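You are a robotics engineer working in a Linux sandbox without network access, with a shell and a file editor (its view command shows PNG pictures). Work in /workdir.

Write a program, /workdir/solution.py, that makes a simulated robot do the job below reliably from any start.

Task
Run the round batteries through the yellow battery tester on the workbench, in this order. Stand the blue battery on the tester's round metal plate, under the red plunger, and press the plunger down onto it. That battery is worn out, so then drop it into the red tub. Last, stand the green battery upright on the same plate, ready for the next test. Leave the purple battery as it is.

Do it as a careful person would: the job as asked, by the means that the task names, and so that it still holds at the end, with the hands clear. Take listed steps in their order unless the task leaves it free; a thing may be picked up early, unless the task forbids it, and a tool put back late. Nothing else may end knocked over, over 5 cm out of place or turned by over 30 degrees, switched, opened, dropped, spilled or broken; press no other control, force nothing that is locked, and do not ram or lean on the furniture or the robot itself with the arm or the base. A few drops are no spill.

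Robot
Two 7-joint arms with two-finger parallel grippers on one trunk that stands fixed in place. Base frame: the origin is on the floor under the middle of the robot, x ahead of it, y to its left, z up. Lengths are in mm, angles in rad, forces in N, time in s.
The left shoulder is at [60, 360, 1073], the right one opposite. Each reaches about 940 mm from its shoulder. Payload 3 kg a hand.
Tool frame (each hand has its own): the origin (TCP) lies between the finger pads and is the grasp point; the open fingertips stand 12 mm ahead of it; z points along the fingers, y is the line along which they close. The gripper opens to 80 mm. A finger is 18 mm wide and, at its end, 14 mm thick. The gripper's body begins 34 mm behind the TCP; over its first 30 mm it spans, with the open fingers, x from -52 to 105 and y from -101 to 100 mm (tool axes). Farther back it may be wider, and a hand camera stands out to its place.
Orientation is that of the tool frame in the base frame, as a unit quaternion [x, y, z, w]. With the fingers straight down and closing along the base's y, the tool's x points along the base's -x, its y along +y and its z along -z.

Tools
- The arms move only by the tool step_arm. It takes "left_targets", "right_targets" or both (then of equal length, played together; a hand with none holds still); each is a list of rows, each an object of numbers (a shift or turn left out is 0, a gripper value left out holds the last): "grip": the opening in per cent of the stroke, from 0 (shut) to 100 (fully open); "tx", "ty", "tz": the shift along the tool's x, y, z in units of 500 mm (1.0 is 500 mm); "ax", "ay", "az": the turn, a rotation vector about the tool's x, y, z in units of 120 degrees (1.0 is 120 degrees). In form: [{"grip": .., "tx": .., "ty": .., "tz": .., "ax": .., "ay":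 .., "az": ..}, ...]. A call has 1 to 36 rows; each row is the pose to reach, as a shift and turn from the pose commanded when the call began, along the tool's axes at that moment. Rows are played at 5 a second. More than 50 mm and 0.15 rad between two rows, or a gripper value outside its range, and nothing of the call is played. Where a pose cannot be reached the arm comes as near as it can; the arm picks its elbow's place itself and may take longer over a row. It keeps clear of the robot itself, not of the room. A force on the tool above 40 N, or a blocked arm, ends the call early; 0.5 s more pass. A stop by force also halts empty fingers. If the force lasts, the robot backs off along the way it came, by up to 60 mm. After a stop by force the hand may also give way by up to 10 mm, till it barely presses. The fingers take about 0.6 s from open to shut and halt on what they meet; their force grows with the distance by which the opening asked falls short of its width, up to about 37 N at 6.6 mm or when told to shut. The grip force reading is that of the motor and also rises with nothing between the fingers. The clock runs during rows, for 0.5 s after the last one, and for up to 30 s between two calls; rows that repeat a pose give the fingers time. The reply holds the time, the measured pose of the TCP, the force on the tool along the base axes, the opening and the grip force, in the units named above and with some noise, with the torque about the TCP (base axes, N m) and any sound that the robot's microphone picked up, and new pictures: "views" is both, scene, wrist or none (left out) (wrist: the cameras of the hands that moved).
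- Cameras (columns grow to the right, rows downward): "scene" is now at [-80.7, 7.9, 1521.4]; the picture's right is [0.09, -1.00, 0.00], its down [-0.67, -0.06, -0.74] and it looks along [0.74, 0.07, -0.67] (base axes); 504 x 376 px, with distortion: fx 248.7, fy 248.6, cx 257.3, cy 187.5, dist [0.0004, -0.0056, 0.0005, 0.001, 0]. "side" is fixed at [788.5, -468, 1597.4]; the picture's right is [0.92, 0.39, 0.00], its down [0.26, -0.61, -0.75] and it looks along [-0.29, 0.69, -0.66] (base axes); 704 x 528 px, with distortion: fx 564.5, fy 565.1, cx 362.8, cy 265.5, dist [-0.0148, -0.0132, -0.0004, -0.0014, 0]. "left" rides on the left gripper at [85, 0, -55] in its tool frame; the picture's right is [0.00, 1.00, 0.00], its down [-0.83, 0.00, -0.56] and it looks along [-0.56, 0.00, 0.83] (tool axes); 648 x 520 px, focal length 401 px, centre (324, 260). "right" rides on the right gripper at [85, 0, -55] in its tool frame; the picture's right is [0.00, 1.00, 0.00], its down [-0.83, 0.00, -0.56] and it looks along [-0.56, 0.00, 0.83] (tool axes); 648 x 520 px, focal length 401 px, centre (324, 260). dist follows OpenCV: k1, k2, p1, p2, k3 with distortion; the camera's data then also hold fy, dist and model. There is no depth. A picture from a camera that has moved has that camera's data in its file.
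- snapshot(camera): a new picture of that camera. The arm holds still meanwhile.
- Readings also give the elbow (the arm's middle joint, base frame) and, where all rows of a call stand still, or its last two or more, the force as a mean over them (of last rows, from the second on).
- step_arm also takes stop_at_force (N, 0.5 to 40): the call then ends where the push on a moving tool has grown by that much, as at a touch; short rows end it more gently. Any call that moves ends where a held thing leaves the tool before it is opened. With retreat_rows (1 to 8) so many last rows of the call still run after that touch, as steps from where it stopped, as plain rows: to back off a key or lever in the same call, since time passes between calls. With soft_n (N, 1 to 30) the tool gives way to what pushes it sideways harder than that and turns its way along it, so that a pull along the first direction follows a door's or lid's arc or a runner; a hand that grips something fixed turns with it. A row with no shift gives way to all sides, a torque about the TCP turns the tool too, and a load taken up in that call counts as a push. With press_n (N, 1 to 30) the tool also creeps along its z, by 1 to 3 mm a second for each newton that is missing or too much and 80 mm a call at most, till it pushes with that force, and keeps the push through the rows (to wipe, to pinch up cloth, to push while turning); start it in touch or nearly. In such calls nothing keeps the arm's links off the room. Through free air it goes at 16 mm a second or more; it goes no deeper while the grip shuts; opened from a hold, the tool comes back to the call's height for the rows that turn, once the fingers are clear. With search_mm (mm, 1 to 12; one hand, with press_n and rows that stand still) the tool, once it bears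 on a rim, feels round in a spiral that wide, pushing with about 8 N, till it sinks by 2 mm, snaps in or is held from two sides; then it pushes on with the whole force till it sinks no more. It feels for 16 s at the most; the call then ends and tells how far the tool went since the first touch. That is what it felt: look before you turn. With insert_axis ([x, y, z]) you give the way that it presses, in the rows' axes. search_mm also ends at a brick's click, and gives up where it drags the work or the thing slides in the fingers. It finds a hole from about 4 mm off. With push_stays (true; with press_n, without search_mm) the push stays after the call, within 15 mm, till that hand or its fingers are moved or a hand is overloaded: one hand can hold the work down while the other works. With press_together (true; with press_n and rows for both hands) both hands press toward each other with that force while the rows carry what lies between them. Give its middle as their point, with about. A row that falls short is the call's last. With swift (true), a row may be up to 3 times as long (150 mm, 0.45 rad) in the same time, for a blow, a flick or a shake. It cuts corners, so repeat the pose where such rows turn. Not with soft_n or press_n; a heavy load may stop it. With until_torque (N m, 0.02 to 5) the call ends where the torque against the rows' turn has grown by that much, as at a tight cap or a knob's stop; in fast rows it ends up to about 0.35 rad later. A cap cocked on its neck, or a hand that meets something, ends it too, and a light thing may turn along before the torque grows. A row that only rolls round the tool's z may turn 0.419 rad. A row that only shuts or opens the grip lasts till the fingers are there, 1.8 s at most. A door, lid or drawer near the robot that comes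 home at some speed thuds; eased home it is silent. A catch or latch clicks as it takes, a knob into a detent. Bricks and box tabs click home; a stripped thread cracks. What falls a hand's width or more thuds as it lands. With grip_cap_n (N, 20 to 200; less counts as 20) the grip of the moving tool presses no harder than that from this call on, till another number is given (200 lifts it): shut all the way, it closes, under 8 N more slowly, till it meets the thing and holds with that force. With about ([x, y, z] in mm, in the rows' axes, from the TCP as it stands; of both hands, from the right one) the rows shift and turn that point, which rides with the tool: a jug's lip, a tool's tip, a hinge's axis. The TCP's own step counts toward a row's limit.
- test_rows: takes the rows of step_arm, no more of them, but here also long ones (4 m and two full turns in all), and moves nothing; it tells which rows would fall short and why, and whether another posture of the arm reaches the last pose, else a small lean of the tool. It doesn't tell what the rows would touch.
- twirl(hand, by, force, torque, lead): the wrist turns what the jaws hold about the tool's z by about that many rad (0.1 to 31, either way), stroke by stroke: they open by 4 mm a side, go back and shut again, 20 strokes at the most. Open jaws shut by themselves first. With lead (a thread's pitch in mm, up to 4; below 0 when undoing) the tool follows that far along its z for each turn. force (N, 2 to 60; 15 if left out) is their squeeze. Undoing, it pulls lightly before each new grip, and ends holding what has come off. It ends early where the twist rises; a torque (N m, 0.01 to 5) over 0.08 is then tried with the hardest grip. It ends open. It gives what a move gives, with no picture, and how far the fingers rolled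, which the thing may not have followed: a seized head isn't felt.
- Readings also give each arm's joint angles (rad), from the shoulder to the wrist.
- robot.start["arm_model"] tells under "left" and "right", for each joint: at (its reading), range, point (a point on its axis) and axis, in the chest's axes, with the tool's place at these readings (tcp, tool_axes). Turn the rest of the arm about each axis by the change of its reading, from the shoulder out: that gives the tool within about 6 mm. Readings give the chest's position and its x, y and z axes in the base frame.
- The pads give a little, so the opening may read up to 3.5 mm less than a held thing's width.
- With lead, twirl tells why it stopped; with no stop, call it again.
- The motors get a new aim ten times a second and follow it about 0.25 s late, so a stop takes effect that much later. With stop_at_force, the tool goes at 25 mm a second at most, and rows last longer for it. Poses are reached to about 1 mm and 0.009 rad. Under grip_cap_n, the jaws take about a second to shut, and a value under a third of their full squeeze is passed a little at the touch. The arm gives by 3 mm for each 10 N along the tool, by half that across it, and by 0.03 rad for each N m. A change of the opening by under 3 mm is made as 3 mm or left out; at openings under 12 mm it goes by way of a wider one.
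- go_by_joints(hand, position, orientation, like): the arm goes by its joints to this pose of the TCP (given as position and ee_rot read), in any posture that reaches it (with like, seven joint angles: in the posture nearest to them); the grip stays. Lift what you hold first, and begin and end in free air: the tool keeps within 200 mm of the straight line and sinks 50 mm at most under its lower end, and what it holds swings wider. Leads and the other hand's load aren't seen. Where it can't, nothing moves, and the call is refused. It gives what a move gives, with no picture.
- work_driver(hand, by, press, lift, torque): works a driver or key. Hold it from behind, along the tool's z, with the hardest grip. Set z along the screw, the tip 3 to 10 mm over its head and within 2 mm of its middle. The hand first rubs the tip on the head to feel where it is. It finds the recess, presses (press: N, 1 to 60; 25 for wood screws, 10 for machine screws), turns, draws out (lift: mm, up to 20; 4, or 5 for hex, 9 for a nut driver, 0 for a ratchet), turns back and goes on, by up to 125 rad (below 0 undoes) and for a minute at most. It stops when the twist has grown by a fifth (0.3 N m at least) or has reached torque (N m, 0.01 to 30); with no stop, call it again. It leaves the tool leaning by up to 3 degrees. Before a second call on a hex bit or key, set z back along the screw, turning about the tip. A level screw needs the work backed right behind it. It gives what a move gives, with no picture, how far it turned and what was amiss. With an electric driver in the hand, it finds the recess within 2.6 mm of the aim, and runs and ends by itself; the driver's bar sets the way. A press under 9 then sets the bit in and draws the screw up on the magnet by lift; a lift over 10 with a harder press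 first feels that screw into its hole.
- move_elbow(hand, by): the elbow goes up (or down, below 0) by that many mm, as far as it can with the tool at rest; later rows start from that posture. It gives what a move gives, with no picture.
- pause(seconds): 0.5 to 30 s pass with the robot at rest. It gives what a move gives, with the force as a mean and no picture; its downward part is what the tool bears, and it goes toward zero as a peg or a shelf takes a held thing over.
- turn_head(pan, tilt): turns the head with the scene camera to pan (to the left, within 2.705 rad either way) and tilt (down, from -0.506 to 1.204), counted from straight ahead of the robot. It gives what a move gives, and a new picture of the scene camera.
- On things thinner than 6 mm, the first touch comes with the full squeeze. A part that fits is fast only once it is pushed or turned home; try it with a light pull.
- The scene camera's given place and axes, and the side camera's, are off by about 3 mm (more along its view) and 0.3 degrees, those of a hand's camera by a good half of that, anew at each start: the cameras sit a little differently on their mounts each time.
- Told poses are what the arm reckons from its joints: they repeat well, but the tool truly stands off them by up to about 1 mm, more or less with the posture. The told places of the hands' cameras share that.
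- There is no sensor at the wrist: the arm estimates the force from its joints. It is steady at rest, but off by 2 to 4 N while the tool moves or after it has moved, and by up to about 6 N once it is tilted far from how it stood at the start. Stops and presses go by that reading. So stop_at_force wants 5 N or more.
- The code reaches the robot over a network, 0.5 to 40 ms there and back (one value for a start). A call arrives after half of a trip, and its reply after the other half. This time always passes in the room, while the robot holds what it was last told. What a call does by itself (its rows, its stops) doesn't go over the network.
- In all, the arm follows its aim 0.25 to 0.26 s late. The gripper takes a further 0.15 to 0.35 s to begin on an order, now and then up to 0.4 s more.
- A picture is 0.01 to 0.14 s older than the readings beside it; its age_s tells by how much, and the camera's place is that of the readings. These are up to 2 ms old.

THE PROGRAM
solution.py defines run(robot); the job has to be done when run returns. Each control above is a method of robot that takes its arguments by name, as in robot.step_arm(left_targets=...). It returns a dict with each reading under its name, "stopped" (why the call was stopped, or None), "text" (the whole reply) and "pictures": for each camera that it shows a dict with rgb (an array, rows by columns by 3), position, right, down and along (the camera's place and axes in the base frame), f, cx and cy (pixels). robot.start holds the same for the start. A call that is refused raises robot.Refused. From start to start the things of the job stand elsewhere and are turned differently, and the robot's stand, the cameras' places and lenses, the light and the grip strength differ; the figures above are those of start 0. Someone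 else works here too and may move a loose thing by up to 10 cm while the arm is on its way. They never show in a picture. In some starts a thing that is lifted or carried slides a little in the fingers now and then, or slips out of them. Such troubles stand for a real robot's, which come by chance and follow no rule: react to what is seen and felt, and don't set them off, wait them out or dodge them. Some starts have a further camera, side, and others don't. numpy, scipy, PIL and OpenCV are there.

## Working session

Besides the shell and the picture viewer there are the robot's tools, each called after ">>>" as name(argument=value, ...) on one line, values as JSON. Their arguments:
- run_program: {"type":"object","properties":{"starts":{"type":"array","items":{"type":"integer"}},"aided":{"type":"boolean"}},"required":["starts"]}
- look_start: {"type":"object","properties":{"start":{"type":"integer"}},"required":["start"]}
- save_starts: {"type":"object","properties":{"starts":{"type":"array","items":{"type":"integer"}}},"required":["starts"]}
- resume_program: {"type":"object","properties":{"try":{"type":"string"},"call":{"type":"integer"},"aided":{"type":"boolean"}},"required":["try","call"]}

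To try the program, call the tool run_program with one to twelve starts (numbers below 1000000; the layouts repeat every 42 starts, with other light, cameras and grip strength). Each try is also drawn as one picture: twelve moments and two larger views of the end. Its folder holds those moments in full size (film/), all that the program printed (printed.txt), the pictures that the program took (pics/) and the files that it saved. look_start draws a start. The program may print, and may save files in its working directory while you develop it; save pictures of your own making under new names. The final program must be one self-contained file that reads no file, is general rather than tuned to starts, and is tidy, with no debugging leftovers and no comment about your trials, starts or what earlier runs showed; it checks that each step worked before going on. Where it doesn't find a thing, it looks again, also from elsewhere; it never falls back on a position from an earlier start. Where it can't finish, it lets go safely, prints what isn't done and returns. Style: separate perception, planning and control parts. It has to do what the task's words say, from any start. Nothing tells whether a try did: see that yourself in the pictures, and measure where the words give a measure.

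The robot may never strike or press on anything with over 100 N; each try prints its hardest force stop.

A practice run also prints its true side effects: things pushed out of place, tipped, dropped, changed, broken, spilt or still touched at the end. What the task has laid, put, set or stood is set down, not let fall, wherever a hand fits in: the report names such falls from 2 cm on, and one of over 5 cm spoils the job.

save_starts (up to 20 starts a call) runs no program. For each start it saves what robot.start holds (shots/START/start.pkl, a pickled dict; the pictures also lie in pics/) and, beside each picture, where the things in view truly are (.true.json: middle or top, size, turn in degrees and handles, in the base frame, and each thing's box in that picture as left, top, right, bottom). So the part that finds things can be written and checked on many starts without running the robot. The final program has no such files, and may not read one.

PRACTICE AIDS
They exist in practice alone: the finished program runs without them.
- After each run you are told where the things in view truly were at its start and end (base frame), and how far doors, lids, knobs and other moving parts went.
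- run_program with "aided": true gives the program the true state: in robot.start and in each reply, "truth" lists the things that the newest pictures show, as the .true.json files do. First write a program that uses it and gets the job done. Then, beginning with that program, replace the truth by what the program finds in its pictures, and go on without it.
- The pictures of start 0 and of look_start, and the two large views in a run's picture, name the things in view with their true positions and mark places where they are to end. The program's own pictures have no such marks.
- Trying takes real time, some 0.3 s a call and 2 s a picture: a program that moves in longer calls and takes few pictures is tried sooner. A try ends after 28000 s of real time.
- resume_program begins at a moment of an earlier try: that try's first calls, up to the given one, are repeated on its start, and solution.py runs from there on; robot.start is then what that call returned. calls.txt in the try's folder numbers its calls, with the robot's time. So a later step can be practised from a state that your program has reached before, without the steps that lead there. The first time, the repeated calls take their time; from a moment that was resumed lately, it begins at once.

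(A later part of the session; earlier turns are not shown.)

```bash
cd /workdir; sed -n 190,232p src/b_perception.py; cat src/c_planning.py
```

```text
        for material in dict.fromkeys(patch.material for patch in patches):
            parts = zip(*(patch[1:] for patch in patches if patch.material == material))
            self.patches.append(Patch(material, *map(np.concatenate, parts)))

    def seen_from(self, eye, pose, tester):
        """The samples of the thing in a pose that the tester doesn't hide from an eye."""
        if tester is None:
            return self.patches
        patches = []
        for patch in self.patches:
            start = tester.local(pose.apply(patch.points + 2.0 * patch.normals))
            free = np.ones(len(start), bool)
            for box in TESTER_BOXES.values():
                hits = (np.array(box)[:, None] - start) / (tester.local(eye) - start + 1e-9)
                free &= hits.min(axis=0).max(axis=1).clip(0) >= hits.max(axis=0).min(axis=1)
            patches.append(keep(patch, free))
        return [patch for patch in patches if len(patch.points)]


def cell_model(wrap, band, end, spacing):
    radius, foot = CELL_RADIUS, -CELL_HALF
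    return Model([round_patch(end, (0, foot), (radius, foot), spacing),
                  round_patch(wrap, (radius, foot), (radius, WRAP_END), spacing),
                  round_patch(band, (radius, WRAP_END), (radius, CAP_LEVEL), spacing),
                  round_patch(end, (radius, CAP_LEVEL), (0, CAP_LEVEL), spacing)], spacing)


def tester_model(spacing):
    def rounded(name, lift=0.0, by=0.8):
        low, high = np.array(TESTER_BOXES[name], float)
        return low + (by, by, lift), high - by

    deck = TESTER_BOXES["base"][1][2]
    base = [keep(patch, np.hypot(*patch.points[:, :2].T) > RING_RADII[1] + spacing / 2)
            for patch in box_patches("housing", rounded("base", lift=4), spacing)]
    display = box_patches("housing", rounded("display"), spacing, [(0, 1), (1, 0), (1, 1), (2, 1)])
    ring = round_patch("black", (RING_RADII[1], deck), (RING_RADII[0], deck), spacing)
    plunger = box_patches("plunger", rounded("plunger", 0.3, 0.3), spacing / 1.5)
    return Model(base + display + plunger + [ring], spacing)


def tub_model(spacing):
    foot, rim = (TUB_RADII[0], 0), (TUB_RADII[1], TUB_HEIGHT)


# ======================================================================================
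# Planning
# ======================================================================================

# The hand holds a cell from the side, leaning, so that both fit under the plunger.
USUAL_LEAN = np.radians(57)
# Seen from the tester's front, the hand comes in at this angle, between display and post.
ENTRY_ANGLE = np.radians(37)
STROKE = 80.0
SLIGHT, NARROW, WIDE = 5, 12, 38  # openings beyond a cell's width
MARGINS = (6.0, 4.0, 2.0)
# The forearm stays this high over the bench: at least over flat clutter, if it can over all things.
LEAST_HEADROOM, AMPLE_HEADROOM = 25.0, 75.0

# lean: from the cell's axis; height: of the TCP over the cell's foot; back: behind its axis;
# twist: about the tool's z, where a quarter turn brings the pads to the cell's ends.
Grasp = namedtuple("Grasp", "lean height back twist", defaults=[0.0])
USUAL_GRASPS = [Grasp(USUAL_LEAN, 35, 3), Grasp(np.radians(64), 37, 5), Grasp(np.radians(48), 39, 4)]
OTHER_GRASPS = [Grasp(side * lean, height, 4 * np.sin(side * lean)) for height in (30, 20, 41, 10)
                for lean in np.radians([90, 75, 105, 45, 120, 20, 135, 160]) for side in (1, -1)]
END_GRASPS = [Grasp(np.pi / 2, CELL_HALF, back, side * np.pi / 2)
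              for back in (4, 7) for side in (1, -1)]

# path: the way in, up to the grasp; out: the way out; ahead: the way on to the cell's goal.
Pick = namedtuple("Pick", "hand opening path out ahead")


def tool_axes(yaw, lean):
    """The tool's axes when its camera faces along a heading and it leans that way from plumb."""
    z = np.sin(lean) * heading(yaw) - np.cos(lean) * UP
    x = np.cos(lean) * heading(yaw) + np.sin(lean) * UP
    return np.column_stack([x, np.cross(z, x), z])


def grasp_pose(grasp, roll):
    """The tool's pose in the frame of the cell."""
    return Pose(UP * (grasp.height - CELL_HALF) - grasp.back * heading(roll),
                tool_axes(roll, grasp.lean) @ turn(UP * grasp.twist))


def standing_lean(load):
    """The tool's lean at which its load stands upright."""
    return np.arctan2(load.axis[0], -load.axis[2])


def opening_for(load, spare):
    return round(min(held_width(load) + spare, STROKE))


def resting_leans(load):
    """The tool's leans at which its load stands or lies, each with the height of its middle."""
    if held_by_ends(load):
        return [(0.0, CELL_RADIUS), (0.6, CELL_RADIUS)]
    lean = standing_lean(load)
    rests = (lean, CELL_HALF), (lean - np.pi / 2, CELL_RADIUS), (lean + np.pi / 2, CELL_RADIUS)
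    return [rest for rest in rests if np.cos(rest[0]) > 0.4]


def backward(pose):
    """The level direction in which the fingers draw off."""
    ahead = unit(np.cross(UP, pose.R[:, 1]))
    return -ahead if ahead @ pose.axis > 0 else ahead


def holding(load, point, axes):
    """The tool's pose with these axes that puts the middle of its load at a point."""
    return Pose(point - axes @ load.p, axes)


def between(start, end, step, swing):
    """Even steps, no longer than step (mm) and swing (rad), from one pose to another."""
    rotation = turn_between(start.R, end.R)
    count = int(np.ceil(max(length(end.p - start.p) / step, length(rotation) / swing, 1)))
    return [Pose(start.p + share * (end.p - start.p), start.R @ turn(share * rotation))
            for share in np.arange(1, count + 1) / count]


def sampled(path, step=10.0, swing=0.1):
    return [pose for leg in zip(path, path[1:]) for pose in between(*leg, step, swing)]


def box_skin(low, high, spacing):
    """Points on a box, each with a radius of nought."""
    lines = [np.linspace(a, b, int(np.ceil(abs(b - a) / spacing)) + 1) for a, b in zip(low, high)]
    points = np.array(list(product(*lines, [0.0])))
    return points[np.any((points[:, :3] == low) | (points[:, :3] == high), axis=1)]


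@lru_cache(maxsize=None)
def hand_body(opening):
    """The hand as points and balls (x, y, z, radius)."""
    sections = (0, 14, -8, 12), (0, 20, -22, -12), (2, 26, -36, -26)
    finger = np.vstack([box_skin((-9, opening / 2 + inner, low), (9, opening / 2 + outer, top), 5)
                        for inner, outer, low, top in sections])
    parts = [finger, finger * (1, -1, 1, 1)]
    parts += [box_skin((-17, -101, -44), (17, 101, -36), 9),
              box_skin((-28, -101, -95), (28, 101, -50), 16),
              box_skin((-52, -25, -95), (-22, 25, -45), 10),
              box_skin(CAMERA_PLACE - 13, CAMERA_PLACE + 13, 13),
              [(0, 0, z, 45) for z in (-120, -160, -200)]]
    return np.vstack(parts)


def cell_body(load, shrink=0.0):
    points = load.apply(cell_outline(shrink))
    return np.column_stack([points, np.zeros(len(points))])


def laden_body(opening, load):
    body = hand_body(round(opening))
    return np.vstack([body, cell_body(load)]) if load else body


class Chain:
    """An arm's joints as the robot describes them."""

    def __init__(self, start, hand):
        model = start["arm_model"][hand]
        chest = Pose(np.array(start["chest position"]), np.transpose(start["chest axes"]))
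        self.zero = np.array(model["at"])
        self.low, self.high = np.transpose(model["range"]) + [[0.1], [-0.1]]
        self.low[3] = max(self.low[3], 0.65)  # the elbow stays bent
        self.middle, self.half = (self.high + self.low) / 2, (self.high - self.low) / 2
        self.points, self.axes = chest.apply(model["point"]), np.array(model["axis"]) @ chest.R.T
        self.tool = chest @ Pose(np.array(model["tcp"]), np.transpose(model["tool_axes"]))
        self.shoulder, self.inward = self.points[0], -1 if hand == "left" else 1
        self.seeds = np.array([(0.3, 0.4, elbow, 1.6, forearm, 0.6, roll) for elbow, forearm, roll
                               in product((-0.9, 0, 0.9), (-2.2, -1, 0, 1, 2.2), (-2.5, -0.8, 0.9))])

    def forward(self, postures):
        """Per posture: the TCP, the tool's axes, and a point on and the direction of each joint."""
        turns, shifts = np.tile(np.eye(3), (len(postures), 1, 1)), np.zeros((len(postures), 3))
        points, axes = [], []
        for point, axis, angles in zip(self.points, self.axes, (postures - self.zero).T):
            points.append(turns @ point + shifts)
            axes.append(turns @ axis)
            turns = turns @ turn(np.outer(angles, axis))
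            shifts = points[-1] - turns @ point
        return (turns @ self.tool.p + shifts, turns @ self.tool.R,
                np.stack(points, axis=1), np.stack(axes, axis=1))

    def forearm(self, postures):
        """Per posture: the middles of the forearm's balls."""
        _, _, points, axes = self.forward(postures)
        back = axes[:, 4] * np.sign(np.sum(axes[:, 4] * (points[:, 3] - points[:, 5]), 1))[:, None]
        return points[:, 5:6] + FOREARM[:, :2] @ np.stack([self.inward * axes[:, 5], back], axis=1)

    def solve(self, postures, pose, rounds, centring):
        """Bring postures to a pose of the tool; also tell which got there, with the elbow up."""
        low, high = np.minimum(self.low, postures), np.maximum(self.high, postures)
        for _ in range(rounds):
            tcps, turns, points, axes = self.forward(postures)
            errors = np.hstack([(pose.p - tcps) / 300, Rotation.from_matrix(
                pose.R @ turns.transpose(0, 2, 1)).as_rotvec()])[..., None]
            effects = np.dstack([np.cross(axes, tcps[:, None] - points) / 300, axes])
            jacobians = effects.transpose(0, 2, 1)
            ease = -centring * ((postures - self.middle) / self.half)[..., None] ** 3
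            steps = (ease + effects @ np.linalg.solve(
                jacobians @ effects + 1e-3 * np.eye(6), errors - jacobians @ ease))[..., 0]
            steps /= np.maximum(np.abs(steps).max(axis=1, keepdims=True) / 0.4, 1)
            postures = np.clip(postures + steps, low, high)
        there = np.linalg.norm(errors[..., 0], axis=1) < 0.015
        return postures, there & (points[:, 3, 2] > self.shoulder[2])

    def may_reach(self, pose):
        return length(pose.p - WRIST_DEPTH * pose.axis - self.shoulder) < 805

    def starts(self, pose):
        """Different postures for a pose of the tool."""
        postures, there = self.solve(self.seeds, pose, 30, centring=0.1)
        return postures[there][np.unique(postures[there].round(), axis=0, return_index=True)[1]]

    def trails(self, postures, path):
        """The postures through which the arm follows a path from each start; and which keep up."""
        trails, good = [postures], np.ones(len(postures), bool)
        for pose in sampled(path, step=40, swing=0.2):
            postures, there = self.solve(postures, pose, 4, centring=0.02)
            trails.append(postures)
            good &= there
        return np.stack(trails, axis=1), good


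class Planner:
    """Ways for the hands that are clear of the known things and within reach."""

    def __init__(self, world, start):
        self.world = world
        self.chains = {hand: Chain(start, hand) for hand in HANDS}

    # ---- room and reach

    def clearance(self, body, poses, things, floor):
        """The least gap between a body in these poses and the things or a floor over the bench."""
        points = np.concatenate([pose.apply(body[:, :3]) for pose in poses])
        gaps = [points[:, 2] - self.world.level - floor]
        gaps += [distances(name, pose.local(points)) for name, pose in things.items()]
        return np.min(np.min(gaps, axis=0) - np.tile(body[:, 3], len(poses)))

    def is_clear(self, body, path, things, margin):
        """Whether a body keeps a margin from the things, and off the bench, along a path."""
        floor = 1.5 - margin
        return (self.clearance(body, path[-1:], things, floor) >= margin
                and self.clearance(body, sampled(path[:1] + path), things, floor) >= margin)

    def others(self, colour):
        return {name: pose for name, pose in self.world.poses.items() if name != colour}

    def headroom(self, hand, postures):
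        """Per posture: the forearm's height over the bench, or nought if it comes near a thing."""
        balls, radii = self.chains[hand].forearm(postures.reshape(-1, 7)), FOREARM[:, 2]
        rooms = balls[..., 2] - radii - self.world.level
        for name, pose in self.world.poses.items():
            gaps = distances(name, pose.local(balls.reshape(-1, 3))).reshape(rooms.shape) - radii
            rooms[gaps < 15] = 0.0
        return rooms.min(axis=1).reshape(postures.shape[:-1])

    def postures(self, hand, path):
        """Postures from which an arm can follow a path, each with its headroom, the best first."""
        joints = self.chains[hand]
        starts = joints.starts(path[0]) if all(map(joints.may_reach, path)) else []
        if not len(starts):
            return []
        trails, good = joints.trails(starts, path)
        rooms = self.headroom(hand, trails).min(axis=1).clip(max=AMPLE_HEADROOM) * good
        strains = np.mean(((trails - joints.middle) / joints.half) ** 4, axis=(1, 2))
        return [(starts[index], rooms[index]) for index in np.argsort(200 * strains - rooms)
                if rooms[index] >= LEAST_HEADROOM]

    def entries(self, hand, path):
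        """Poses aloft from which an arm can follow a path, each with a posture and its headroom."""
        if all(map(self.chains[hand].may_reach, path)):
            for top in self.aloft(hand, path[0]):
                postures = self.postures(hand, [top] + path)
                if postures:
                    return [(top, *posture) for posture in postures]
        return []

    def reaches(self, hand, path):
        return bool(self.entries(hand, path))

    def suits(self, hand, posture, route, path, room=LEAST_HEADROOM):
        """Whether a posture leads safely along a route, then along a path with some headroom."""
        joints = self.chains[hand]
        way, arrives = joints.trails(posture[None], route)
        trail, follows = joints.trails(way[:, -1], route[-1:] + path)
        rooms = self.headroom(hand, way[0])
        return bool(arrives[0] and follows[0] and rooms.min() >= min(LEAST_HEADROOM, rooms[0] - 5)
                    and self.headroom(hand, trail[0]).min() >= room)

    def stays_clear(self, hand, posture, path):
        """Whether the forearm keeps off the bench and the things on a path that has been begun."""
        return self.headroom(hand, self.chains[hand].trails(posture[None], path)[0]).min() > 12

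    def easy_yaw(self, hand, point):
        """The heading from which a hand best comes at a point."""
        natural = bearing(point - self.chains[hand].shoulder)
        if self.world.tester is None:
            return natural
        entry = self.world.tester.yaw + ENTRY_ANGLE
        if self.world.over_tester(point):
            return entry
        return natural + np.clip(bearing(heading(entry - natural)) / 3, -0.4, 0.4)

    # ---- free moves

    def route(self, start, goal, body):
        """The lowest way from one pose to another with room to spare."""
        def room(poses):
            return self.clearance(body, poses, self.world.poses, floor=20)

        needed = min(15.0, room([start]) - 0.5, room([goal]) - 0.5)
        for height in self.world.level + np.array([0, 100, 135, 170, 210]):
            corners = [pose.shifted(UP * (height - pose.p[2]))
                       for pose in (start, goal) if pose.p[2] < height - 5]
            if room(sampled([start] + corners + [goal], step=15)) >= needed:
                break
        return corners + [goal]

    def aloft(self, hand, pose):
        """Poses over the given one, high enough for a move by the joints, ever nearer the robot."""
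        top = pose.shifted(UP * max(self.world.level + 235 - pose.p[2], 0))
        inward = unit((self.chains[hand].shoulder - top.p) * (1, 1, 0))
        return [top.shifted(inward * by) for by in (0, 110)]

    def escape(self, pose, body):
        """The roomiest way out of a tight place."""
        back = backward(pose) * 70
        ways = [[UP * 70], [back, back + UP * 70], [pose.axis * -100]]
        paths = [[pose.shifted(by) for by in way] for way in ways]
        return max(paths, key=lambda path: min(5.0, self.clearance(
            body, sampled([pose] + path)[1:], self.world.poses, floor=-5)))

    def rest_pose(self, hand, pose):
        """Beside the bench, out of the other arm's way, with the hand turned as little as can be."""
        shoulder = self.chains[hand].shoulder
        place = np.array([shoulder[0] + 360, shoulder[1] * 1.25, self.world.level + 330])
        return Pose(place, tool_axes(0.0 if pose.R[0, 0] > 0 else np.pi, 0.0))

    def lookout(self, hand, point, yaw, distance, body):
        """A pose from which the hand's camera looks at a point along a heading, or None."""
        slant, leans = (0.1, (0.7, 0.5)) if self.world.over_tub(point) else (0.6, (USUAL_LEAN, 0.85))
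        for away, lean in product((distance, distance + 50), leans):
            camera, axes = point - away * tool_axes(yaw, slant)[:, 2], tool_axes(yaw, lean)
            pose = Pose(camera - axes @ CAMERA_PLACE, axes)
            if self.is_clear(body, [pose], self.world.poses, 20) and self.reaches(hand, [pose]):
                return pose
        return None

    def search_points(self):
        """Points that cover the part of the bench within reach."""
        return [np.array([x, y, self.world.level]) for x in (720, 900)
                for y in (0, -280, 280, -540, 540)]

    # ---- putting down

    def placings(self, hand, paths, load, things, spare=NARROW, margins=MARGINS):
        """Those ways of putting a held cell down that are clear and in reach, roomy ones first."""
        for margin in margins:
            tight = []
            for path in paths:
                if not (self.is_clear(hand_body(opening_for(load, spare)), path, things, margin)
                        and self.is_clear(cell_body(load), path[:-1], things, margin)):
                    tight.append(path)
                elif self.reaches(hand, path):
                    yield path
            paths = tight

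    def onto_plate(self, hand, load, things):
        """Ways to stand a held cell on the plate, coming in level under the plunger."""
        tester, lean = self.world.tester, standing_lean(load)
        if held_by_ends(load) or not 0.7 < lean < 1.2:
            return iter(())
        angles = sorted(np.radians(np.arange(-59, 100, 4)), key=lambda a: abs(a - ENTRY_ANGLE))
        ends = [holding(load, tester.p + UP * (PLATE_TOP + CELL_HALF),
                        tool_axes(tester.yaw + angle, lean)) for angle in angles]
        paths = [[end.shifted(backward(end) * out + UP * rise)
                  for out, rise in ((105, 45), (60, 10), (0, 10), (0, 0))] for end in ends]
        return self.placings(hand, paths, load, things, margins=MARGINS[1:])

    def into_tub(self, hand, load, things):
        """Ways to bring a held cell as deep into the tub as the hand allows."""
        tub, paths = self.world.poses["tub"], []
        easy = self.easy_yaw(hand, tub.p)
        for height, lean, swing in product(range(46, 96, 4), (0.4, 0.65, USUAL_LEAN),
                                           (0, -0.4, 0.4, -0.8)):
            end = holding(load, tub.p + UP * height, tool_axes(easy + swing, lean))
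            over, back = end.shifted(UP * (TUB_HEIGHT + 50 - height)), backward(end) * np.sin(lean)
            paths.append([over.shifted(back * 120 + UP * 15), over.shifted(back * 50), over, end])
        return self.placings(hand, paths, load, things, SLIGHT, margins=[2.5])

    def onto_bench(self, hand, load, things):
        """Ways to put a held cell on a bare spot: standing, or else lying with its plus end near."""
        handy = self.world.tester.p - 160 * heading(self.world.tester.yaw + ENTRY_ANGLE)
        spots = [spot for spot in self.world.bare_spots() if all(
            distances(name, pose.local([spot + UP * 10]))[0] > 70 for name, pose in things.items())]
        for spot in sorted(spots, key=lambda spot: length(spot - handy))[:30:3]:
            ahead = heading(self.easy_yaw(hand, spot))
            for lean, height in resting_leans(load):
                ends = [holding(load, spot + UP * height, tool_axes(yaw, lean))
                        for yaw in circle(12)]
                ends.sort(key=lambda end: ahead @ (
                    backward(end) if height == CELL_HALF else (end @ load).axis))
                paths = [[end.shifted(UP * rise) for rise in (60, 12, 4)] for end in ends[:7]]
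                for path in self.placings(hand, paths, load, things, margins=MARGINS[1:2]):
                    yield path[:2] + [path[2].shifted(-4 * UP)]

    # ---- picking up

    def way_to_grasp(self, cell, end, things, margin):
        """The finger opening and the ways in and out for a grasp, or None if there's no room."""
        load, back = end.inverse() @ cell, backward(end)
        ways = [[end.axis * -130, end.axis * -60], [back * 105 + UP * 45, back * 60],
                [UP * 120, UP * 60]]
        for opening in (opening_for(load, WIDE), opening_for(load, NARROW)):
            body = hand_body(opening)
            if not self.is_clear(body, [end], things, margin):
                continue
            for way in ways:
                path = [end.shifted(by) for by in way] + [end]
                if not (self.is_clear(body, path, things, margin)
                        and self.is_clear(body, path, {"cell": cell}, 2.0)):
                    continue
                for out in [UP * 45], [UP * 8, way[1] + UP * 8], [way[1]]:
                    out = [end.shifted(by) for by in out]
                    if (self.is_clear(hand_body(opening_for(load, 0)), [end] + out, things, margin)
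                            and self.is_clear(cell_body(load, 2), [end] + out, things, 0.1)):
                        return opening, path, out
        return None

    def picks(self, colour, cell, hands, grasps, goal=None):
        """Ways to pick a cell up, the easiest first; with a goal, those that lead straight to it."""
        things = self.others(colour)

        @lru_cache(maxsize=None)
        def onward(hand, grasp):
            return next(goal(hand, grasp_pose(grasp, 0).inverse(), things), None) if goal else []

        for hand in hands:
            easy = tool_axes(self.easy_yaw(hand, cell.p), USUAL_LEAN)
            options = sorted(
                ((length(turn_between(easy, end.R)) + 0.25 * np.sqrt(rank), grasp, end)
                 for rank, grasp in enumerate(grasps)
                 for end in (cell @ grasp_pose(grasp, roll) for roll in circle(48))
                 if end.axis[2] < -0.35 and self.chains[hand].may_reach(end)),
                key=lambda option: option[0])
            for margin in MARGINS:
                tight = []
                for option in options:
                    _, grasp, end = option
                    if onward(hand, grasp) is None:
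                        continue
                    way = self.way_to_grasp(cell, end, things, margin)
                    if way is None:
                        tight.append(option)
                    elif self.reaches(hand, way[1]):
                        yield Pick(hand, *way, onward(hand, grasp))
                options = tight

    # ---- pressing

    def presses(self, hand):
        """Ways to bring the shut fingertips onto the plunger, over the plate."""
        tester = self.world.tester
        top = tester.apply((3, 0, TESTER_BOXES["plunger"][1][2]))
        for lean, angle in product((0.79, 0.5), (0, 0.3, -0.3, 0.6, -0.6)):
            axes = tool_axes(tester.yaw + angle, lean)
            end = Pose(top - axes @ FINGERTIP, axes)
            path = [end.shifted(-55 * heading(tester.yaw + angle) + UP * 25), end.shifted(UP * 10)]
            if (self.is_clear(hand_body(0), path, self.world.poses, 5)
                    and self.reaches(hand, path + [end.shifted(-30 * UP)])):
                yield path + [end]
```

```bash
cd /workdir; cat src/d_control.py src/e_job.py
```

```text
# ======================================================================================
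# Control
# ======================================================================================

BRISK, CALM, CAREFUL, CREEP = 36.0, 24.0, 12.0, 1.5  # mm per row
SQUEEZE = 4.5  # how far under a cell's width the jaws are asked to close


class Setback(Exception):
    """A step went wrong in a way that another attempt may make good."""


class Unfinished(Exception):
    """The job can't be carried on."""


class Arm:
    """One arm, with checks on every move. load is a held cell's pose in the tool's frame."""

    def __init__(self, robot, hand):
        self.robot, self.hand, self.reading = robot, hand, robot.start
        self.load = None

    @property
    def pose(self):
        return Pose(np.array(self.reading[f"{self.hand}_position"], float),
                    Rotation.from_quat(self.reading[f"{self.hand}_ee_rot"]).as_matrix())

    @property
    def opening(self):
        return self.reading[f"{self.hand}_opening"]

    @property
    def posture(self):
        return np.array(self.reading[f"{self.hand}_joint angles"], float)

    @property
    def body(self):
        return laden_body(self.opening, self.load)

    def holds_cell(self):
        return bool(self.load) and -SQUEEZE / 2 < self.opening - held_width(self.load) < 2.5

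    def view(self, reply=None):
        reply = reply or self.robot.snapshot(camera=self.hand)
        return View(reply["pictures"][self.hand], self.pose, self.opening)

    def _take(self, reading):
        self.reading = reading
        if self.load and not self.holds_cell():
            raise Setback("the cell has slipped out of the fingers")

    def _step(self, **arguments):
        try:
            self._take(self.robot.step_arm(**arguments))
        except self.robot.Refused as refusal:
            raise Setback(f"a move of the {self.hand} arm was refused: {refusal}") from refusal

    def _targets(self, poses):
        here, rows = self.pose, []
        for pose in poses:
            numbers = np.r_[here.local(pose.p) / 500, turn_between(here.R, pose.R) / np.radians(120)]
            rows.append(dict(zip(("tx", "ty", "tz", "ax", "ay", "az"), numbers.tolist())))
        return {f"{self.hand}_targets": rows}

    def can_follow(self, path):
        """Whether the arm gets along a path from the posture that it is in."""
        poses = sampled([self.pose] + path, step=200, swing=0.4)[:36]
        try:
            return "fall short" not in self.robot.test_rows(**self._targets(poses))["text"]
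        except self.robot.Refused:
            return False

    def move(self, goal, step=CAREFUL, touch=None):
        """Go straight to a pose. With touch (N), stop at a contact and tell whether there was one."""
        guard = {"stop_at_force": touch} if touch else {}
        while True:
            poses = between(self.pose, goal, step, swing=0.11)
            self._step(**self._targets(poses[:36]), **guard)
            if self.reading["stopped"]:
                if touch:
                    return True
                raise Setback(f"a move was stopped: {self.reading['stopped']}")
            end = poses[:36][-1]
            if length(self.pose.p - end.p) > 12 or length(turn_between(self.pose.R, end.R)) > 0.1:
                raise Setback(f"the {self.hand} arm fell short of its aim")
            if len(poses) <= 36:
                return False

    def follow(self, path, step=CAREFUL):
        for pose in path:
            self.move(pose, step)

    def swing_to(self, pose, posture):
        """Go to a pose by the joints; False if the robot finds no way."""
        try:
            self._take(self.robot.go_by_joints(
                hand=self.hand, position=pose.p.tolist(), like=posture.tolist(),
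                orientation=Rotation.from_matrix(pose.R).as_quat().tolist()))
        except self.robot.Refused:
            return False
        return True

    def wait(self, seconds):
        self._take(self.robot.pause(seconds=seconds))

    def set_opening(self, opening):
        self.load = None
        if abs(opening - self.opening) > 1.5:
            self._step(**{f"{self.hand}_targets": [{"grip": 100 * opening / STROKE}]})

    def release(self, spare):
        self.set_opening(opening_for(self.load, spare))

    def close_on(self, cell):
        """Take hold of a cell; the fingers centre it and square it to the pads."""
        load = self.pose.inverse() @ cell
        self.set_opening(held_width(load) - SQUEEZE)
        if held_by_ends(load):
            axis, side = EY * np.sign(load.axis[1]), EX
        else:
            axis, side = unit(load.axis * (1, 0, 1)), EY
        self.load = Pose(load.p * (1, 0, 1), np.column_stack([np.cross(side, axis), side, axis]))
        if not self.holds_cell():
            raise Setback("the fingers didn't close on the cell")


# ======================================================================================
# The job
# ======================================================================================

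THINGS = ("tester", "tub") + COLOURS
NAMES = {"tester": "tester", "tub": "tub", **{colour: f"{colour} cell" for colour in COLOURS}}
ATTEMPTS = 20
CENTRED = 4.0  # how far a cell may stand from the plate's middle
# The plunger goes down this far to a cell on the plate.
PLUNGER_TRAVEL = TESTER_BOXES["plunger"][0][2] - PLATE_TOP - 2 * CELL_HALF

# plan: the planner's ways there; looks: how many of a way's poses are taken with a look;
# release: the rest of the way; reached: the check.
Goal = namedtuple("Goal", "thing plan looks release reached")


class Job:
    def __init__(self, robot):
        self.arms = {hand: Arm(robot, hand) for hand in HANDS}
        self.arm = None
        self.world = World()
        self.planner = Planner(self.world, robot.start)
        self.world.observe([arm.view(robot.start) for arm in self.arms.values()], THINGS)
        self.watched = list(THINGS)
        self.in_hand = None
        self.view = None
        self.way_back = None
        self.plate = Goal("tester", self.planner.onto_plate, 2, self.set_down, self.is_on_plate)
        self.tub = Goal("tub", self.planner.into_tub, 3, self.let_drop, self.is_in_tub)

    # ---- moving about

    def use(self, hand):
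        """Put one arm to work, with the other out of its way."""
        if self.arm is not self.arms[hand]:
            self.arm = self.arms[HANDS[1 - HANDS.index(hand)]]
            self.rest()
            self.arm = self.arms[hand]

    def rest(self):
        self.travel([self.planner.rest_pose(self.arm.hand, self.arm.pose)])

    def travel(self, path, ahead=()):
        """Go to a path's start in a posture that allows the rest. False if there is none."""
        arm, planner = self.arm, self.planner
        ahead = list(ahead)
        entries = planner.entries(arm.hand, path + ahead)
        if not entries:
            entries, ahead = planner.entries(arm.hand, path), []
        room = max(entries[0][2] - 15 if entries else 0, LEAST_HEADROOM)
        near = length(turn_between(arm.pose.R, path[0].R)) < 2.2 or arm.load
        if near and self.go_straight(path + ahead, room):
            return True
        for top, posture, _ in entries[:3]:
            self.rise()
            if arm.swing_to(top, posture) and self.go_straight(path, LEAST_HEADROOM):
                return True
        return self.go_straight(path, LEAST_HEADROOM)

    def go_straight(self, path, room):
        """Go to a path's start by straight moves, if the arm can then follow it with headroom."""
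        arm = self.arm
        route = self.planner.route(arm.pose, path[0], arm.body)
        possible = (self.planner.suits(arm.hand, arm.posture, [arm.pose] + route, path[1:], room)
                    and arm.can_follow(route + path[1:]))
        if possible:
            arm.follow(route, CALM if arm.load else BRISK)
        return possible

    def rise(self):
        """Go up to where the arm may move by its joints."""
        arm = self.arm
        tops = self.planner.aloft(arm.hand, arm.pose)
        if tops[0].p[2] - arm.pose.p[2] > 10:
            if not any(self.go_straight([top], LEAST_HEADROOM) for top in tops):
                arm.move(tops[0], CALM)

    def first_reached(self, paths):
        """Travel to the start of the first path that the arm can follow, and return it."""
        return next((path for path in islice(paths, 4) if self.travel(path)), None)

    def hands(self):
        """The hands that may be used, the one at work first.

        At the outset that is the left one, whose forearm comes at the tester from the open side.
        """
        if self.in_hand:
            return [self.arm.hand]
        return sorted(HANDS, key=lambda hand: self.arms[hand] is not self.arm)

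    def approach(self, thing, path, looks):
        """Follow a path that was laid out for a thing as far as there are looks to take.

        Each look corrects the path for the thing's place and for the way the load is held.
        The corrected path is returned.
        """
        arm, world = self.arm, self.world
        planned, load, aims = world.poses[thing], arm.load, path
        may_hide = thing in COLOURS and not is_standing(planned)
        for index in range(looks):
            if index:
                arm.move(aims[index])
            if thing not in self.look() and not may_hide:
                world.forget(thing)
                raise Setback(f"the {NAMES[thing]} isn't where it was")
            aims = [world.poses[thing] @ planned.inverse() @ pose for pose in path]
            if load:
                aims = [aim @ load @ arm.load.inverse() for aim in aims]
            if (length(aims[-1].p - path[-1].p) > 10
                    or length(turn_between(aims[-1].R, path[-1].R)) > 0.12
                    or not self.planner.stays_clear(arm.hand, arm.posture, aims[index:])):
                raise Setback(f"the way to the {NAMES[thing]} has to be planned anew")
        return aims

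    def recover(self):
        """Get the hand out into free air, with the cell if it still has it."""
        arm = self.arm
        if arm is None:
            return
        if self.in_hand and not arm.holds_cell():
            self.world.last_places[self.in_hand] = arm.pose.p
            self.in_hand = None
        if arm.load and not self.in_hand:
            arm.release(NARROW)
        if arm.pose.p[2] < self.world.level + 120:
            arm.follow(self.planner.escape(arm.pose, arm.body))

    # ---- looking

    def look(self):
        """Take a picture, check the held cell in it, and tell which things it has measured."""
        arm = self.arm
        self.view = arm.view()
        if self.in_hand:
            load = measure_hold(self.view, arm.load)
            if load is None:
                arm.wait(0.5)
                raise Setback("the cell doesn't show in the fingers")
            arm.load = load
            self.view.hide((arm.pose @ load).apply(cell_outline(shrink=-1)))
        names = [name for name in self.watched if name != self.in_hand]
        return self.world.observe([self.view], names)

    def look_at(self, point, swing, distance):
        """Look at a point from one side with either hand; None if none gets there."""
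        for hand in self.hands():
            yaw = self.planner.easy_yaw(hand, point) + swing
            pose = self.planner.lookout(hand, point, yaw, distance, self.arms[hand].body)
            if pose:
                self.use(hand)
                if self.travel([pose]):
                    return self.look()
        return None

    def inspect(self, name, point):
        """Look for a thing near a point from several sides, which also shows how a cell rests."""
        world, views = self.world, []
        for swing in (0, -0.9, 0.9, -0.5, 0.5):
            if len(views) == 3:
                break
            if self.look_at(np.array([*point[:2], world.level + 25]), swing, 270) is None:
                continue
            views.append(self.view)
            if name in world.poses:
                point = world.poses[name].p
                if name not in COLOURS or world.over_tub(point):
                    return
            fit = name in COLOURS and len(views) > 1 and measure_cell(name, views, world)
            if fit:
                world.poses[name] = fit.pose
                return

    def locate(self, name):
        """Make sure of a thing: where it was last, else in the tub, else all over the bench."""
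        world = self.world
        if name not in world.poses and name in world.last_places:
            self.inspect(name, world.last_places.pop(name))
            if name in world.poses:
                return
            if name in COLOURS and "tub" in world.poses:
                self.look_at(world.poses["tub"].p, 0, 270)
        for swing, point in product((0, -0.6), self.planner.search_points()):
            if name not in world.poses:
                self.look_at(point, swing, 420)
        if name not in world.poses:
            raise Unfinished(f"the {NAMES[name]} can't be found")
        pose = world.poses[name]
        if name in COLOURS and not is_standing(pose) and not world.over_tub(pose.p):
            self.inspect(name, pose.p)

    def is_on_plate(self, colour):
        cell = self.world.poses.get(colour)
        return bool(cell and is_standing(cell)
                    and level_distance(cell.p, self.world.tester.p) < CENTRED)

    def is_in_tub(self, colour):
        cell = self.world.poses.get(colour)
        return bool(cell and self.world.over_tub(cell.p)
                    and cell.p[2] < self.world.level + TUB_HEIGHT - CELL_HALF)

    # ---- handling

    def pick_up(self, colour, goal):
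        """Take a cell, if possible with a grasp and a hand that lead straight to its goal."""
        planner, cell = self.planner, self.world.poses[colour]
        hands = self.hands()
        picks = chain(planner.picks(colour, cell, hands, USUAL_GRASPS, goal.plan),
                      planner.picks(colour, cell, hands, OTHER_GRASPS, goal.plan),
                      planner.picks(colour, cell, hands, USUAL_GRASPS + OTHER_GRASPS + END_GRASPS))
        for pick in islice(picks, 6):
            self.use(pick.hand)
            if self.travel(pick.path, pick.out + pick.ahead):
                break
        else:
            self.world.forget(colour)
            raise Setback(f"there is no way to the {NAMES[colour]}")
        arm = self.arm
        arm.set_opening(pick.opening)
        in_the_open = is_standing(cell) and not self.world.over_tester(cell.p)
        end = self.approach(colour, pick.path, looks=3 if in_the_open else 2)[-1]
        if length(end.p - arm.pose.p) > 1.5:
            arm.move(end, touch=None if is_standing(cell) else 10)
        cell = self.world.poses[colour]
        self.world.forget(colour)
        arm.close_on(cell)
        self.in_hand = colour
        start = arm.pose
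        out = [start.shifted(pose.p - pick.path[-1].p) for pose in pick.out]
        self.way_back = [out[-1], start.shifted(UP * 8), start]
        arm.follow(out)

    def deliver(self, goal):
        """Take the held cell to its goal, or else put it down so that it can be taken anew."""
        self.locate(goal.thing)
        arm = self.arm
        path = self.first_reached(goal.plan(arm.hand, arm.load, dict(self.world.poses)))
        if path is None:
            self.put_aside(goal)
        else:
            goal.release(self.approach(goal.thing, path, goal.looks)[goal.looks - 1:])

    def put_aside(self, goal=None):
        """Put the held cell on the bench, so that a usual grasp leads to its goal, or else back."""
        arm, planner = self.arm, self.planner
        paths = planner.onto_bench(arm.hand, arm.load, dict(self.world.poses))
        path = self.first_reached(path for path in islice(paths, 20) if goal is None or any(
            planner.picks(self.in_hand, path[-1] @ arm.load, HANDS, USUAL_GRASPS, goal.plan)))
        path = path or self.first_reached(iter([self.way_back]))
        if path is None:
            raise Setback("there is no place to put the cell down")
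        self.set_down(path)

    def set_down(self, path):
        """Go on from a path's start, lower the cell till it rests, let go, draw back and look."""
        arm, colour, (start, over, end) = self.arm, self.in_hand, path
        cell = end @ arm.load
        arm.move(over)
        for _ in range(3):
            height = arm.pose.p[2]
            touched = arm.move(end.shifted(-5 * UP), CREEP, touch=6)
            if not touched or arm.pose.p[2] < end.p[2] + 2.5 or arm.pose.p[2] > height - 1:
                break
        self.in_hand, self.world.last_places[colour] = None, cell.p
        arm.release(NARROW)
        arm.move(start)
        self.world.poses[colour] = cell
        if colour not in self.look():
            self.world.forget(colour)

    def let_drop(self, path):
        """Lower the cell into the tub, let go, rise and look in."""
        arm, colour, (over, end) = self.arm, self.in_hand, path
        arm.follow([over, end])
        self.in_hand, self.world.last_places[colour] = None, end.p
        arm.release(SLIGHT)
        arm.move(over.shifted(UP * 20))
        arm.set_opening(STROKE)
        self.look()

    def advance(self, colour, goal):
        """True if a cell is at its goal; else take it there, for the next call to check."""
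        if not self.in_hand:
            for name in ("tester", goal.thing, colour):
                self.locate(name)
            if goal.reached(colour):
                return True
            self.pick_up(colour, goal)
        self.deliver(goal)
        return False

    def press_plunger(self):
        """Press the plunger down till it bears on the cell, and tell that the cell still stands."""
        for hand in self.hands():
            paths = list(islice(self.planner.presses(hand), 3))
            if paths:
                self.use(hand)
                path = self.first_reached(iter(paths))
                if path:
                    break
        else:
            raise Setback("there is no way to the plunger")
        arm = self.arm
        arm.set_opening(0)
        _, over, top = self.approach("tester", path, looks=1)
        arm.move(over)
        for touch in (10, 17, 24, 32):
            arm.move(top.shifted(-UP * (PLUNGER_TRAVEL + 10)), 2 * CREEP, touch)
            if top.p[2] - arm.pose.p[2] > PLUNGER_TRAVEL - 3:
                break
        arm.move(arm.pose.shifted(-2.5 * UP))
        arm.wait(1.5)
        travel = top.p[2] - arm.pose.p[2]
        arm.move(over.shifted(UP * 15))
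        if abs(travel - PLUNGER_TRAVEL) > 3:
            self.world.forget("blue")
            raise Setback(f"the plunger went down by {travel:.0f} mm")
        return self.confirm_on_plate("blue", swing=0)

    def confirm_on_plate(self, colour, swing):
        """Draw back from the tester and see whether a cell stands on its plate."""
        seen = self.look_at(self.world.tester.p + UP * 45, swing, 260)
        if seen is not None and colour not in seen:
            self.world.forget(colour)
        return self.is_on_plate(colour)

    # ---- the steps

    def test_blue(self):
        return self.advance("blue", self.plate) and self.press_plunger()

    def discard_blue(self):
        if not self.advance("blue", self.tub):
            return False
        self.watched.remove("blue")
        self.world.forget("blue")
        return True

    def stand_green(self):
        return self.advance("green", self.plate) and self.confirm_on_plate("green", swing=-0.4)

    def persist(self, step):
        """Repeat a step till it tells that it is done, making good what goes wrong."""
        troubled = False
        for _ in range(ATTEMPTS):
            try:
                if troubled:
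                    self.recover()
                troubled = False
                if step():
                    return
            except Setback as setback:
                print(f"Setback: {setback}.")
                troubled = True
        raise Unfinished("too many attempts have failed")

    def let_go_safely(self):
        """Put down what the hand holds and draw it clear."""
        self.recover()
        if self.in_hand:
            self.put_aside()
        if self.arm:
            self.rise()
        return True


def run(robot):
    job = Job(robot)
    steps = [("test the blue cell on the plate", job.test_blue),
             ("drop the blue cell into the tub", job.discard_blue),
             ("stand the green cell on the plate", job.stand_green)]
    for index, (_, step) in enumerate(steps):
        try:
            job.persist(step)
        except Unfinished as reason:
            print(f"Not done, as {reason}: {'; '.join(task for task, _ in steps[index:])}.")
            try:
                job.persist(job.let_go_safely)
            except Unfinished:
                print("The hand couldn't be freed.")
            return
    print("Done: the blue cell is tested and in the tub, and the green one stands on the plate.")
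```

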